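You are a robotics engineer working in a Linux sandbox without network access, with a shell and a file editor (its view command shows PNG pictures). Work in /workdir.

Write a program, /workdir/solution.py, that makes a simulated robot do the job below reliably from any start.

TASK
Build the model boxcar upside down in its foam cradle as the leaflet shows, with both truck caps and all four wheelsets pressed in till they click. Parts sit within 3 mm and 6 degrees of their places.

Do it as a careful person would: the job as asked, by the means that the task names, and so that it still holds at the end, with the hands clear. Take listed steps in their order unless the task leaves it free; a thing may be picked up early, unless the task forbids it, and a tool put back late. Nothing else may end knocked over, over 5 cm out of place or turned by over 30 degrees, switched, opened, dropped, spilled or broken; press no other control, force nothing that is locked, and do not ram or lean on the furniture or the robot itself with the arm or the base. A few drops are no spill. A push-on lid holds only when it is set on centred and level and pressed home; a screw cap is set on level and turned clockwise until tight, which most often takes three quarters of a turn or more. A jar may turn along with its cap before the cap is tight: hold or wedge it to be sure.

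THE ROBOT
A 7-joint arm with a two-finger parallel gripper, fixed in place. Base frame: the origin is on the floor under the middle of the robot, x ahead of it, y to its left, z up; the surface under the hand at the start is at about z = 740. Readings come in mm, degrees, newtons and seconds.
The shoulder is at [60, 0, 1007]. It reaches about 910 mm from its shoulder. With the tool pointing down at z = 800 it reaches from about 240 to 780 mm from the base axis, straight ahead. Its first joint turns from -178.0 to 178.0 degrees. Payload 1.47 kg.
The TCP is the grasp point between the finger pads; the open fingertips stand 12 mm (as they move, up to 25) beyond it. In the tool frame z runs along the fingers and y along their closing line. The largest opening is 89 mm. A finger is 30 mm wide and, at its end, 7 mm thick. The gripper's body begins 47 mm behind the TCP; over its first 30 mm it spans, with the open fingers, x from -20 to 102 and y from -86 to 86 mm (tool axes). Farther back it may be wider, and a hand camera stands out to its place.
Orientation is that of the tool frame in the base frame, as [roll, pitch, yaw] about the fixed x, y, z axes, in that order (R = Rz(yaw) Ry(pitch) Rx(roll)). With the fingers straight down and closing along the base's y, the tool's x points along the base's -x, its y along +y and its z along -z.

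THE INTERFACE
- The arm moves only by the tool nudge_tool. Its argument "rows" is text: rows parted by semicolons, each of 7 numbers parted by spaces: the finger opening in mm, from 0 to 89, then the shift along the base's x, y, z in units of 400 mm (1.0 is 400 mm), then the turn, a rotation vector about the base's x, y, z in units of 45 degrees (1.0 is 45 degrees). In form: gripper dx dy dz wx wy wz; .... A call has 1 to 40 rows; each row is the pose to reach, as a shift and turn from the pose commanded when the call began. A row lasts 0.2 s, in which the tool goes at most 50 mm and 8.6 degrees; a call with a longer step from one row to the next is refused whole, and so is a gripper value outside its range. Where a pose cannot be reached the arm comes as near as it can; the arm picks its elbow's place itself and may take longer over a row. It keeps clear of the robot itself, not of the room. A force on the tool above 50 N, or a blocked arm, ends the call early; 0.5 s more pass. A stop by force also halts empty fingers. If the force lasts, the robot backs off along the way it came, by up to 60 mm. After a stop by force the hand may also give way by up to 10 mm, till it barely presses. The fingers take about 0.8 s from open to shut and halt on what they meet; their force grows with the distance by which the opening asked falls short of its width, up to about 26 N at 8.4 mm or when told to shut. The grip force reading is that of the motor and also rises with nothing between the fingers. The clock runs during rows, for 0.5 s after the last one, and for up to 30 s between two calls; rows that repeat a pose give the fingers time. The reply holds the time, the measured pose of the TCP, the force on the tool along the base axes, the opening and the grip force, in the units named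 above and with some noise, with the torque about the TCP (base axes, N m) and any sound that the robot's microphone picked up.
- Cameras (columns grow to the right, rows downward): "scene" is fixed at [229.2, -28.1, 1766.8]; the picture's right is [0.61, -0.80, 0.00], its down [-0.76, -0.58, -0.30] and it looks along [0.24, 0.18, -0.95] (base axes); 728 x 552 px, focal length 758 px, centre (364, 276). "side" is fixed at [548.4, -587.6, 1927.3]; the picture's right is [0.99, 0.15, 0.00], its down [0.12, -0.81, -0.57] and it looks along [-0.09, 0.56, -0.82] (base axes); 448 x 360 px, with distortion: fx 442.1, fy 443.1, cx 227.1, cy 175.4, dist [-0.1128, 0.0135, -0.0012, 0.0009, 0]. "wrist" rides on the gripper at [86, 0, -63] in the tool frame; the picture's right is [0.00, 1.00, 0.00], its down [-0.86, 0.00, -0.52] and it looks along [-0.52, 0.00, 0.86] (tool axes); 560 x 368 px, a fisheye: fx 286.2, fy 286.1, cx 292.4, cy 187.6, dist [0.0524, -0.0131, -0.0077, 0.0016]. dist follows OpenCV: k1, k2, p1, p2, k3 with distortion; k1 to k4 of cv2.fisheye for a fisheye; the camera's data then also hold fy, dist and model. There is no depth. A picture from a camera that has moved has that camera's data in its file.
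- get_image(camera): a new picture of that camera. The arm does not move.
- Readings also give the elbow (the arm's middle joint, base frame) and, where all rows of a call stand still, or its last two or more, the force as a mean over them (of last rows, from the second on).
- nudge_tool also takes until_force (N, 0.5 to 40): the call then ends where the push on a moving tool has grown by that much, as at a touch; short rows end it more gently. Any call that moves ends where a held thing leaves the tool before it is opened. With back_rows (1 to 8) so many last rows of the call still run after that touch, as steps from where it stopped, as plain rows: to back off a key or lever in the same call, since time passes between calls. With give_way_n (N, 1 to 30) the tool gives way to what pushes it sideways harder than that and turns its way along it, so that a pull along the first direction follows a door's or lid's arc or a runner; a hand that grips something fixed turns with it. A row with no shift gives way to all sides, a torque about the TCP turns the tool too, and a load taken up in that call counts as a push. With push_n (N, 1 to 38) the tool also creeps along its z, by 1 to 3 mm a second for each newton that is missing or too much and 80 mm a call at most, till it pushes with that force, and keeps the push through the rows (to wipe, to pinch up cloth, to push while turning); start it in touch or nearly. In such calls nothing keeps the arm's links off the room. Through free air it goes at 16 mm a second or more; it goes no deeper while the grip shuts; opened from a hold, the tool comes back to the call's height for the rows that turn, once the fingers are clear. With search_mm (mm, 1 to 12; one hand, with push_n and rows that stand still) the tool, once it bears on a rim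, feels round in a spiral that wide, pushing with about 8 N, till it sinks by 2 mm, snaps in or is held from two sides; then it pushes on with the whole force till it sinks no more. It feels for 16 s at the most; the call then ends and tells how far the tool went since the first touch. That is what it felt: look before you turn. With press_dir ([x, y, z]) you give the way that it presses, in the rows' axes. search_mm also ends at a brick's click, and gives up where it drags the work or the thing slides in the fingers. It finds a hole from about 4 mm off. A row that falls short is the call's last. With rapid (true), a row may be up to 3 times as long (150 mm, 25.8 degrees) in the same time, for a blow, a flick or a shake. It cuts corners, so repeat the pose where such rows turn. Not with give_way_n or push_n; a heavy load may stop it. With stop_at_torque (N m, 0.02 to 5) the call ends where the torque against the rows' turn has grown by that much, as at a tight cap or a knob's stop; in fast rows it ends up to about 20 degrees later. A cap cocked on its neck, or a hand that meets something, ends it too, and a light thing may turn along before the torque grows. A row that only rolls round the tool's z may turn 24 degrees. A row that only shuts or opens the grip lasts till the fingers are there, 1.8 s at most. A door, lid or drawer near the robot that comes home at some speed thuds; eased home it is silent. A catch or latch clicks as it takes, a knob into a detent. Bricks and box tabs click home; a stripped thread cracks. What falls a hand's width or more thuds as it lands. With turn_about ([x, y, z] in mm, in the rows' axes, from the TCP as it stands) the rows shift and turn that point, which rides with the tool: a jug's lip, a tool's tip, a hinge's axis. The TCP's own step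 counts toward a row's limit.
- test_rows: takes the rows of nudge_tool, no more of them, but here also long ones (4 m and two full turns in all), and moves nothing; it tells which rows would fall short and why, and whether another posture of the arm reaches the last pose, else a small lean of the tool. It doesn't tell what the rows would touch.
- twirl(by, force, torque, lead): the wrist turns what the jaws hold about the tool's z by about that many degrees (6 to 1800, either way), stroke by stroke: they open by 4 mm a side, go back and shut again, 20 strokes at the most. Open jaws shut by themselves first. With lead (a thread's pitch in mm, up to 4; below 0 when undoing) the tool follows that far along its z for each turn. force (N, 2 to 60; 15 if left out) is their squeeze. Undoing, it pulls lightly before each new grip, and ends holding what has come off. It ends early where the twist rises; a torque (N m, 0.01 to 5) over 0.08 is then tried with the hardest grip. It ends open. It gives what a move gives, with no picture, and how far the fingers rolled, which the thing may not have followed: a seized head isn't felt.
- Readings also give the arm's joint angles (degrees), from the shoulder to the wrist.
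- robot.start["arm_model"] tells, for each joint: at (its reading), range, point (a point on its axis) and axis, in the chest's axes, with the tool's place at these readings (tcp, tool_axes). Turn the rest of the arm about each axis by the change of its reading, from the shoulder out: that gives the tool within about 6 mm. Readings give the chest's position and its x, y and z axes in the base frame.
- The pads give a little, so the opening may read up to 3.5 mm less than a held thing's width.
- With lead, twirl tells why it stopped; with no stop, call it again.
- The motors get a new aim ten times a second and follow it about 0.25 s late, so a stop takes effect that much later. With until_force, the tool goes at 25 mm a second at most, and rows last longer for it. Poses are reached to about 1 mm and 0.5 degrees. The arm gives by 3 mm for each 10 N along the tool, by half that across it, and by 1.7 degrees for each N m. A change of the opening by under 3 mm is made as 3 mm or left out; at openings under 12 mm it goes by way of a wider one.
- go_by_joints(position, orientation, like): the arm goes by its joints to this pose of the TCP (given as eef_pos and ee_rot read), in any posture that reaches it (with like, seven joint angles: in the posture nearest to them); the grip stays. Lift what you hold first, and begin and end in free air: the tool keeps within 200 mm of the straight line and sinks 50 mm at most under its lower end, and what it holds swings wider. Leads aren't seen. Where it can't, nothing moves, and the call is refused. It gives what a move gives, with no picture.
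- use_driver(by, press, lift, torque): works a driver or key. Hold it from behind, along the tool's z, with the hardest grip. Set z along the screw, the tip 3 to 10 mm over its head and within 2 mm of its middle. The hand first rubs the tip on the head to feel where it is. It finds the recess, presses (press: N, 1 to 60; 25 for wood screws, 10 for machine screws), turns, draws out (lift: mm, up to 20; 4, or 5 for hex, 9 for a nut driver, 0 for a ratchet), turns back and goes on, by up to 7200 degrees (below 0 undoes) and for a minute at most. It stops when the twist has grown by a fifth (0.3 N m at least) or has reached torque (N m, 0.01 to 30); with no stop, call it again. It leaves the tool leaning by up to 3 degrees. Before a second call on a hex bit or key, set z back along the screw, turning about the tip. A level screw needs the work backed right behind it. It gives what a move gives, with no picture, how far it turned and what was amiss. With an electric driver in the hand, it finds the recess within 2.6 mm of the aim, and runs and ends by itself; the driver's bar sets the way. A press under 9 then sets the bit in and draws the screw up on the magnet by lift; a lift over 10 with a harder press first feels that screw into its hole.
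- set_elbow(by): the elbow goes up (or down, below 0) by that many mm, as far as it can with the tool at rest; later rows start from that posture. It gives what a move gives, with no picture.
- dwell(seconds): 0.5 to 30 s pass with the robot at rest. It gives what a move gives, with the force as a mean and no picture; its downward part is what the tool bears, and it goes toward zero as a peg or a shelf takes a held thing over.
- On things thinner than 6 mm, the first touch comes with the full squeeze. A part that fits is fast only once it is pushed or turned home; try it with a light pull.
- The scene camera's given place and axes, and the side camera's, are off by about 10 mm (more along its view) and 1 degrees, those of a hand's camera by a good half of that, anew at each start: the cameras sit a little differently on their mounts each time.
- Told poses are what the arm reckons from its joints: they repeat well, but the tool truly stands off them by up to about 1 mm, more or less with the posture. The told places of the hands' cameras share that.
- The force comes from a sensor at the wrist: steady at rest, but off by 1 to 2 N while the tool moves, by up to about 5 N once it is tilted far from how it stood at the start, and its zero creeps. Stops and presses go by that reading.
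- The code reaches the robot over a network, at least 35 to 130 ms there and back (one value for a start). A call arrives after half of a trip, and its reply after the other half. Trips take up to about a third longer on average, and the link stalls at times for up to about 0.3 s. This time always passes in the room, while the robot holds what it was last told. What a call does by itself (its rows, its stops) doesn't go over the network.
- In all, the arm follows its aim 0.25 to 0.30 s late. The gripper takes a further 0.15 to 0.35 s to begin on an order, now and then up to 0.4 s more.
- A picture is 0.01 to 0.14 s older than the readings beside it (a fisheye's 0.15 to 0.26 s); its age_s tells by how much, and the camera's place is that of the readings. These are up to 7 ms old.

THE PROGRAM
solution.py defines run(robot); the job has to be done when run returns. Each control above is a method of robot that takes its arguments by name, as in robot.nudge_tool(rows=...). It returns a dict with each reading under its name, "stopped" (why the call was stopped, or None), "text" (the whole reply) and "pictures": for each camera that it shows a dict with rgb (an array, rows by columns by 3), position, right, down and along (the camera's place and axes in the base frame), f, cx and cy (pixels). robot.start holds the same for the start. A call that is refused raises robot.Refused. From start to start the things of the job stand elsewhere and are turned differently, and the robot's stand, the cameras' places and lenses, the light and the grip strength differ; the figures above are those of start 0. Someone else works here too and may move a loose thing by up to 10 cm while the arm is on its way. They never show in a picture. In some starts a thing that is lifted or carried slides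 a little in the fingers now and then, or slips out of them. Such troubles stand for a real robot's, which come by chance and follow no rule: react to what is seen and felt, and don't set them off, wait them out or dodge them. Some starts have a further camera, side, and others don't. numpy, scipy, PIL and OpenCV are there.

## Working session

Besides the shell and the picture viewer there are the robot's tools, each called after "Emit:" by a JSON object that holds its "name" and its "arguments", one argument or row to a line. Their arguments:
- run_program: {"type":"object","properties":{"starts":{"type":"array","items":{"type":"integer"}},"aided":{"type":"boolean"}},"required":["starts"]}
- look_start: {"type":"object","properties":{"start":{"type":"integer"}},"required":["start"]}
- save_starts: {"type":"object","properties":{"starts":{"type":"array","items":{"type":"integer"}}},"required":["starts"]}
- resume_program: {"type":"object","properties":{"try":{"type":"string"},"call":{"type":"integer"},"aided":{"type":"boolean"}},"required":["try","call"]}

Start 0 reads:
time_s: 0.0
eef_pos: [328.8, 388.7, 1077.6]
ee_rot: [180.0, 0.0, 180.0]
contact_force: [0.0, 0.0, 0.0]
wrist_torque: [0.0, 0.0, 0.0]
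width: 88.8
gripper_force: 0.1
joint angles: [53.5, -1.2, 1.8, 100.2, 0.0, 81.1, -124.7]
elbow: [86.0, 38.3, 1300.8]
chest position: [0.3, -0.1, 1006.9]
chest axes: [[1.0, 0.0002, 0.0], [-0.0002, 1.0, 0.0], [0.0, 0.0, 1.0]]
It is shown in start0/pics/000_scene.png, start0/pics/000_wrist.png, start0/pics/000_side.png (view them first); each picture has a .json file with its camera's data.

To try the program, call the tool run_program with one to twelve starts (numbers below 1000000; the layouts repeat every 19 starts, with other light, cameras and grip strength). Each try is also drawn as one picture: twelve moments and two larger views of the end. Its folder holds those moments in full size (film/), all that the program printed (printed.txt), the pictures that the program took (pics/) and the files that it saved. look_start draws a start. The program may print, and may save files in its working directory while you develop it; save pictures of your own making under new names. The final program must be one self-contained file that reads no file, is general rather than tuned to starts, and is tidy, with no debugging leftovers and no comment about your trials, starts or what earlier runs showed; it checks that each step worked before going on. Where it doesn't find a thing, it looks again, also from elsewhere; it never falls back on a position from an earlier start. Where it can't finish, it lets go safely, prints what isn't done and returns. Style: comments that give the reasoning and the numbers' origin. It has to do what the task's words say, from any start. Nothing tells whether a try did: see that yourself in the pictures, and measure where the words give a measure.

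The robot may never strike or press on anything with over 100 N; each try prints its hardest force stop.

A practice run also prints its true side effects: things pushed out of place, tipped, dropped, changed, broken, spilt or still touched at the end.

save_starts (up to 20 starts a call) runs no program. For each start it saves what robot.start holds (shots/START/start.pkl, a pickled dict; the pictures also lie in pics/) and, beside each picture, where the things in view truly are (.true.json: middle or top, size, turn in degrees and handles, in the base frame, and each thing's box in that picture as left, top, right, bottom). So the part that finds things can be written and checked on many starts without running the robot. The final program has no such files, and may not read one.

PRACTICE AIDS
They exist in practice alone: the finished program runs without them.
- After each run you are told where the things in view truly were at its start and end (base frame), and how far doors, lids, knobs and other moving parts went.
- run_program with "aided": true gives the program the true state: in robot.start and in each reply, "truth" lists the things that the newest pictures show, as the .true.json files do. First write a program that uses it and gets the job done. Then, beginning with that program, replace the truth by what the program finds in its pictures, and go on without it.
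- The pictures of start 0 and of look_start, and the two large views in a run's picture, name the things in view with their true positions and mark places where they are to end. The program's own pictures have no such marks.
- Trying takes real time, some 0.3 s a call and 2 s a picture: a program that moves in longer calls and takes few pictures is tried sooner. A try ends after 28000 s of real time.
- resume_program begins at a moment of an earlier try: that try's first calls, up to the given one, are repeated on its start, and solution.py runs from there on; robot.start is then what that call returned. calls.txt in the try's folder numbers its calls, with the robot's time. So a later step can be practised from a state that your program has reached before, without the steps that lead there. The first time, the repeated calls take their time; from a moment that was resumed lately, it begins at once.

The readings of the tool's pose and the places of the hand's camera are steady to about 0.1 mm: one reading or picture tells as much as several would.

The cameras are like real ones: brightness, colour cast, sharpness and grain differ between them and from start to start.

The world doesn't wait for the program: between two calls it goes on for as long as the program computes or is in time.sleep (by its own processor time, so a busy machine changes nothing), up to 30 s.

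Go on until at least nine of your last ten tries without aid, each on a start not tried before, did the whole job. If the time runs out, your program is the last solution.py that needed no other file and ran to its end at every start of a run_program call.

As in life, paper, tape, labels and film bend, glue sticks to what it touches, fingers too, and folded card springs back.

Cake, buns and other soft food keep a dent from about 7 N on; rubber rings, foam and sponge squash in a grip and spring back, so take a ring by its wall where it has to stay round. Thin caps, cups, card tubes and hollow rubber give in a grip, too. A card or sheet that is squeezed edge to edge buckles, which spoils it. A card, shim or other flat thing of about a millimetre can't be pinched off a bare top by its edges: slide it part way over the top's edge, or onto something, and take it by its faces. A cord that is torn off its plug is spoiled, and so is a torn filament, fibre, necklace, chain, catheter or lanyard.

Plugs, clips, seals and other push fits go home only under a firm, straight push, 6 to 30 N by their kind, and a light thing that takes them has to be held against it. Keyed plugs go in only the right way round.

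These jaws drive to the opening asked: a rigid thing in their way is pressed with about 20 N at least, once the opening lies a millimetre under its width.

```bash
cd /workdir; ls -laR . | head -50; cat start0/pics/*.json; nproc; free -g; python3 -c "import numpy, scipy, cv2, PIL; print(numpy.__version__, scipy.__version__, cv2.__version__, PIL.__version__)"
```

```text
.:
total 16
drwxr-xr-x  4 agent agent 4096 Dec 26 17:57 .
drwxr-xr-x 22 root  root  4096 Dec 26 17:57 ..
drwxr-xr-x  2 agent agent 4096 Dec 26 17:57 pics
drwxr-xr-x  3 agent agent 4096 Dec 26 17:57 start0

./pics:
total 8
drwxr-xr-x 2 agent agent 4096 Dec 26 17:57 .
drwxr-xr-x 4 agent agent 4096 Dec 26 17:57 ..

./start0:
total 12
drwxr-xr-x 3 agent agent 4096 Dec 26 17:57 .
drwxr-xr-x 4 agent agent 4096 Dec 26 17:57 ..
drwxr-xr-x 2 agent agent 4096 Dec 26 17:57 pics

./start0/pics:
total 1052
drwxr-xr-x 2 agent agent   4096 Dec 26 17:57 .
drwxr-xr-x 3 agent agent   4096 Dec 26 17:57 ..
-rw-r--r-- 1 agent agent    193 Jan  1  1970 000_scene.json
-rw-r--r-- 1 agent agent 519133 Jan  1  1970 000_scene.png
-rw-r--r-- 1 agent agent    275 Jan  1  1970 000_side.json
-rw-r--r-- 1 agent agent 237893 Jan  1  1970 000_side.png
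-rw-r--r-- 1 agent agent    270 Jan  1  1970 000_wrist.json
-rw-r--r-- 1 agent agent 294624 Jan  1  1970 000_wrist.png
{"position": [229.2, -28.1, 1766.8], "right": [0.6063, -0.7952, 0.0], "down": [-0.7581, -0.5781, -0.3018], "along": [0.24, 0.183, -0.9534], "f": 758.3, "cx": 364.0, "cy": 276.0, "age_s": 0.075}{"position": [548.4, -587.6, 1927.3], "right": [0.9885, 0.1514, 0.0], "down": [0.1244, -0.8119, -0.5704], "along": [-0.0864, 0.5638, -0.8214], "f": 442.1, "cx": 227.1, "cy": 175.4, "fy": 443.1, "dist": [-0.1128, 0.0135, -0.0012, 0.0009, 0], "model": "radial", "age_s": 0.078}{"position": [242.3, 389.2, 1141.0], "right": [-0.0004, 1.0, -0.0002], "down": [0.8559, 0.0005, 0.5171], "along": [0.5171, 0.0001, -0.8559], "f": 286.2, "cx": 292.4, "cy": 187.6, "fy": 286.1, "dist": [0.0524, -0.0131, -0.0077, 0.0016], "model": "fisheye", "age_s": 0.22}2
               total        used        free      shared  buff/cache   available
Mem:               3           0           3           0           0           3
Swap:              0           0           0
2.3.5 1.16.1 4.12.0 12.3.0
```

View /workdir/start0/pics/000_scene.png

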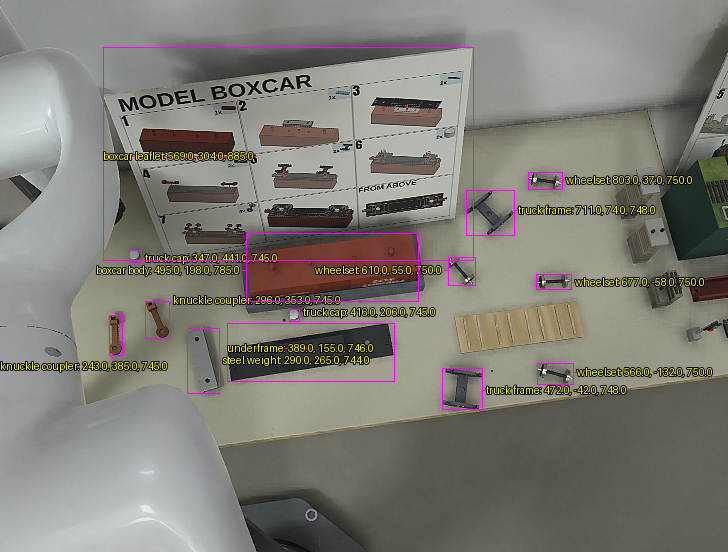

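View /workdir/start0/pics/000_wrist.png

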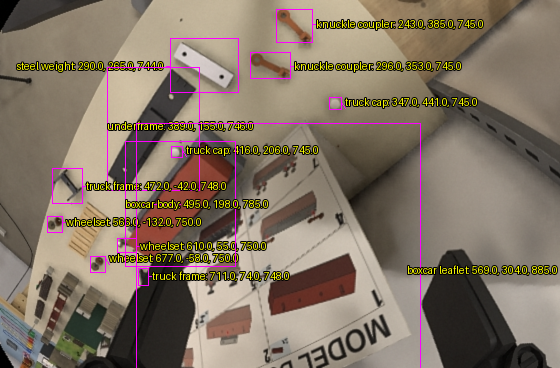

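View /workdir/start0/pics/000_side.png

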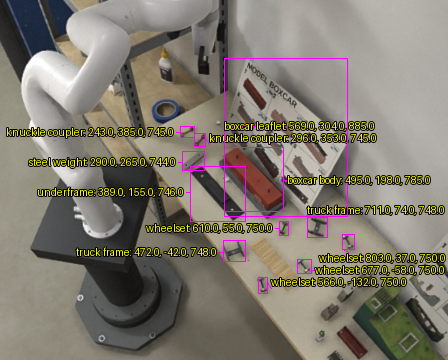

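Emit:
{"name": "save_starts", "arguments": {
  "starts": [0,1,2,3,4,5,6,7,8,9,10,11,12,13,14,15,16,17,18]
}}

```text
shots/0: start.pkl, pics/000_scene.true.json, pics/000_wrist.true.json, pics/000_side.true.json
shots/1: start.pkl, pics/000_scene.true.json, pics/000_wrist.true.json, pics/000_side.true.json
shots/2: start.pkl, pics/000_scene.true.json, pics/000_wrist.true.json, pics/000_side.true.json
shots/3: start.pkl, pics/000_scene.true.json, pics/000_wrist.true.json, pics/000_side.true.json
shots/4: start.pkl, pics/000_scene.true.json, pics/000_wrist.true.json, pics/000_side.true.json
shots/5: start.pkl, pics/000_scene.true.json, pics/000_wrist.true.json, pics/000_side.true.json
shots/6: start.pkl, pics/000_scene.true.json, pics/000_wrist.true.json, pics/000_side.true.json
shots/7: start.pkl, pics/000_scene.true.json, pics/000_wrist.true.json, pics/000_side.true.json
shots/8: start.pkl, pics/000_scene.true.json, pics/000_wrist.true.json, pics/000_side.true.json
shots/9: start.pkl, pics/000_scene.true.json, pics/000_wrist.true.json, pics/000_side.true.json
shots/10: start.pkl, pics/000_scene.true.json, pics/000_wrist.true.json, pics/000_side.true.json
shots/11: start.pkl, pics/000_scene.true.json, pics/000_wrist.true.json, pics/000_side.true.json
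shots/12: start.pkl, pics/000_scene.true.json, pics/000_wrist.true.json, pics/000_side.true.json
shots/13: start.pkl, pics/000_scene.true.json, pics/000_wrist.true.json, pics/000_side.true.json
shots/14: start.pkl, pics/000_scene.true.json, pics/000_wrist.true.json, pics/000_side.true.json
shots/15: start.pkl, pics/000_scene.true.json, pics/000_wrist.true.json, pics/000_side.true.json
shots/16: start.pkl, pics/000_scene.true.json, pics/000_wrist.true.json, pics/000_side.true.json
shots/17: start.pkl, pics/000_scene.true.json, pics/000_wrist.true.json, pics/000_side.true.json
shots/18: start.pkl, pics/000_scene.true.json, pics/000_wrist.true.json, pics/000_side.true.json
```

```bash
cd /workdir; ls -R shots/0; cat shots/0/pics/000_scene.true.json; echo; python3 -c "
import pickle
s=pickle.load(open('shots/0/start.pkl','rb'))
for k,v in s.items():
    if k=='pictures':
        for c,p in v.items(): print(c,{a:(b if a!='rgb' else b.shape) for a,b in p.items()})
    else: print(k,v)
"
```

```text
shots/0:
pics
start.pkl

shots/0/pics:
000_scene.json
000_scene.png
000_scene.true.json
000_side.json
000_side.png
000_side.true.json
000_wrist.json
000_wrist.png
000_wrist.true.json
{"time_s": 0.0, "things": [{"name": "steel weight", "centre": [290.0, 265.0, 744.0], "size": [86.0, 22.0, 9.0], "yaw": 55.0, "tilt": 0, "foot_top_z": [740.0, 749.0], "box": [187, 328, 219, 393]}, {"name": "underframe", "centre": [389.0, 155.0, 746.0], "size": [226.0, 46.0, 13.0], "yaw": -44.0, "tilt": 0, "foot_top_z": [740.0, 753.0], "box": [227, 323, 394, 381]}, {"name": "knuckle coupler", "centre": [296.0, 353.0, 745.0], "size": [54.0, 17.0, 11.0], "yaw": 63.0, "tilt": 0, "foot_top_z": [740.0, 751.0], "box": [145, 301, 169, 338]}, {"name": "truck frame", "centre": [711.0, 74.0, 748.0], "size": [50.0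, 48.0, 16.0], "yaw": -12.0, "tilt": 0, "foot_top_z": [740.0, 756.0], "box": [466, 190, 514, 235]}, {"name": "knuckle coupler", "centre": [243.0, 385.0, 745.0], "size": [54.0, 17.0, 11.0], "yaw": 44.0, "tilt": 0, "foot_top_z": [740.0, 751.0], "box": [109, 315, 122, 355]}, {"name": "truck frame", "centre": [472.0, -42.0, 748.0], "size": [50.0, 48.0, 16.0], "yaw": -61.0, "tilt": 0, "foot_top_z": [740.0, 756.0], "box": [442, 368, 482, 409]}, {"name": "truck cap", "centre": [416.0, 206.0, 745.0], "size": [14.0, 14.0, 11.0], "yaw": 50.0, "tilt": 0, "foot_top_z": [740.0, 751.0], "box": [289, 309, 299, 321]}, {"name": "wheelset", "centre": [803.0, 37.0, 750.0], "size": [21.0, 50.0, 21.0], "yaw": 28.0, "tilt": 0, "foot_top_z": [740.0, 761.0], "box": [528, 172, 562, 189]}, {"name": "wheelset", "centre": [610.0, 55.0, 750.0], "size": [21.0, 50.0, 21.0], "yaw": -15.0, "tilt": 0, "foot_top_z": [740.0, 761.0], "box": [448, 257, 475, 285]}, {"name": "truck cap", "centre": [347.0, 441.0, 745.0], "size": [14.0, 14.0, 11.0], "yaw": -160.0, "tilt": 0, "foot_top_z": [740.0, 751.0], "box": [129, 250, 141, 262]}, {"name": "wheelset", "centre": [677.0, -58.0, 750.0], "size": [21.0, 50.0, 21.0], "yaw": 41.0, "tilt": 0, "foot_top_z": [740.0, 761.0], "box": [536, 274, 571, 289]}, {"name": "wheelset", "centre": [566.0, -132.0, 750.0], "size": [21.0, 50.0, 21.0], "yaw": -158.0, "tilt": 0, "foot_top_z": [740.0, 761.0], "box": [537, 363, 573, 384]}, {"name": "boxcar leaflet", "centre": [569.0, 304.0, 885.0], "size": [420.0, 136.0, 290.0], "yaw": -44.0, "tilt": 0, "foot_top_z": [740.0, 1030.0], "box": [103, 47, 473, 260]}, {"name": "boxcar body", "centre": [495.0, 198.0, 785.0], "size": [228.0, 56.0, 75.0], "yaw": -45.0, "tilt": 0, "foot_top_z": [748.0, 823.0], "box": [246, 233, 418, 301]}]}
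stopped None
text time_s: 0.0
eef_pos: [328.8, 388.7, 1077.6]
ee_rot: [180.0, 0.0, 180.0]
contact_force: [0.0, 0.0, 0.0]
wrist_torque: [0.0, 0.0, 0.0]
width: 88.8
gripper_force: 0.1
joint angles: [53.5, -1.2, 1.8, 100.2, 0.0, 81.1, -124.7]
elbow: [86.0, 38.3, 1300.8]
chest position: [0.3, -0.1, 1006.9]
chest axes: [[1.0, 0.0002, 0.0], [-0.0002, 1.0, 0.0], [0.0, 0.0, 1.0]]
time_s 0.0
eef_pos [328.8, 388.7, 1077.6]
ee_rot [180.0, 0.0, 180.0]
contact_force [0.0, 0.0, 0.0]
wrist_torque [0.0, 0.0, 0.0]
width 88.8
gripper_force 0.1
joint angles [53.5, -1.2, 1.8, 100.2, 0.0, 81.1, -124.7]
elbow [86.0, 38.3, 1300.8]
chest position [0.3, -0.1, 1006.9]
chest axes [[1.0, 0.0002, 0.0], [-0.0002, 1.0, 0.0], [0.0, 0.0, 1.0]]
scene {'position': array([ 229.2,  -28.1, 1766.8]), 'right': array([ 0.6063, -0.7952,  0.    ]), 'down': array([-0.7581, -0.5781, -0.3018]), 'along': array([ 0.24  ,  0.183 , -0.9534]), 'f': 758.3, 'cx': 364.0, 'cy': 276.0, 'age_s': 0.075, 'rgb': (552, 728, 3)}
wrist {'position': array([ 242.3,  389.2, 1141. ]), 'right': array([-4.e-04,  1.e+00, -2.e-04]), 'down': array([8.559e-01, 5.000e-04, 5.171e-01]), 'along': array([ 5.171e-01,  1.000e-04, -8.559e-01]), 'f': 286.2, 'cx': 292.4, 'cy': 187.6, 'fy': 286.1, 'dist': array([ 0.0524, -0.0131, -0.0077,  0.0016]), 'model': 'fisheye', 'age_s': 0.22, 'rgb': (368, 560, 3)}
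side {'position': array([ 548.4, -587.6, 1927.3]), 'right': array([0.9885, 0.1514, 0.    ]), 'down': array([ 0.1244, -0.8119, -0.5704]), 'along': array([-0.0864,  0.5638, -0.8214]), 'f': 442.1, 'cx': 227.1, 'cy': 175.4, 'fy': 443.1, 'dist': array([-0.1128,  0.0135, -0.0012,  0.0009,  0.    ]), 'model': 'radial', 'age_s': 0.078, 'rgb': (360, 448, 3)}
arm_model {'at': [53.55, -1.23, 1.75, 100.19, 0.04, 81.05, -124.73], 'range': [[-175.0, 175.0], [-116.0, 118.0], [-175.0, 175.0], [-3.0, 181.0], [-175.0, 175.0], [-95.0, 178.0], [-175.0, 175.0]], 'point': [[60.0, 0.0, 0.0], [60.0, 0.0, 0.0], [56.3, -5.1, 292.9], [86.1, 38.1, 294.1], [285.6, 326.2, 317.3], [285.6, 326.2, 317.3], [328.8, 388.7, 220.2]], 'axis': [[0.0, 0.0, 1.0], [-0.8044, 0.5941, 0.0], [-0.0127, -0.0173, 0.9998], [-0.8222, 0.5692, -0.0007], [0.5624, 0.8121, -0.1558], [-0.8221, 0.5693, 0.0], [-0.0002, -0.0002, -1.0]], 'slides': [False, False, False, False, False, False, False], 'tcp': [328.8, 388.6, 70.4], 'tool_axes': [[-1.0, -0.0005, 0.0002], [-0.0005, 1.0, -0.0002], [-0.0002, -0.0002, -1.0]]}
```

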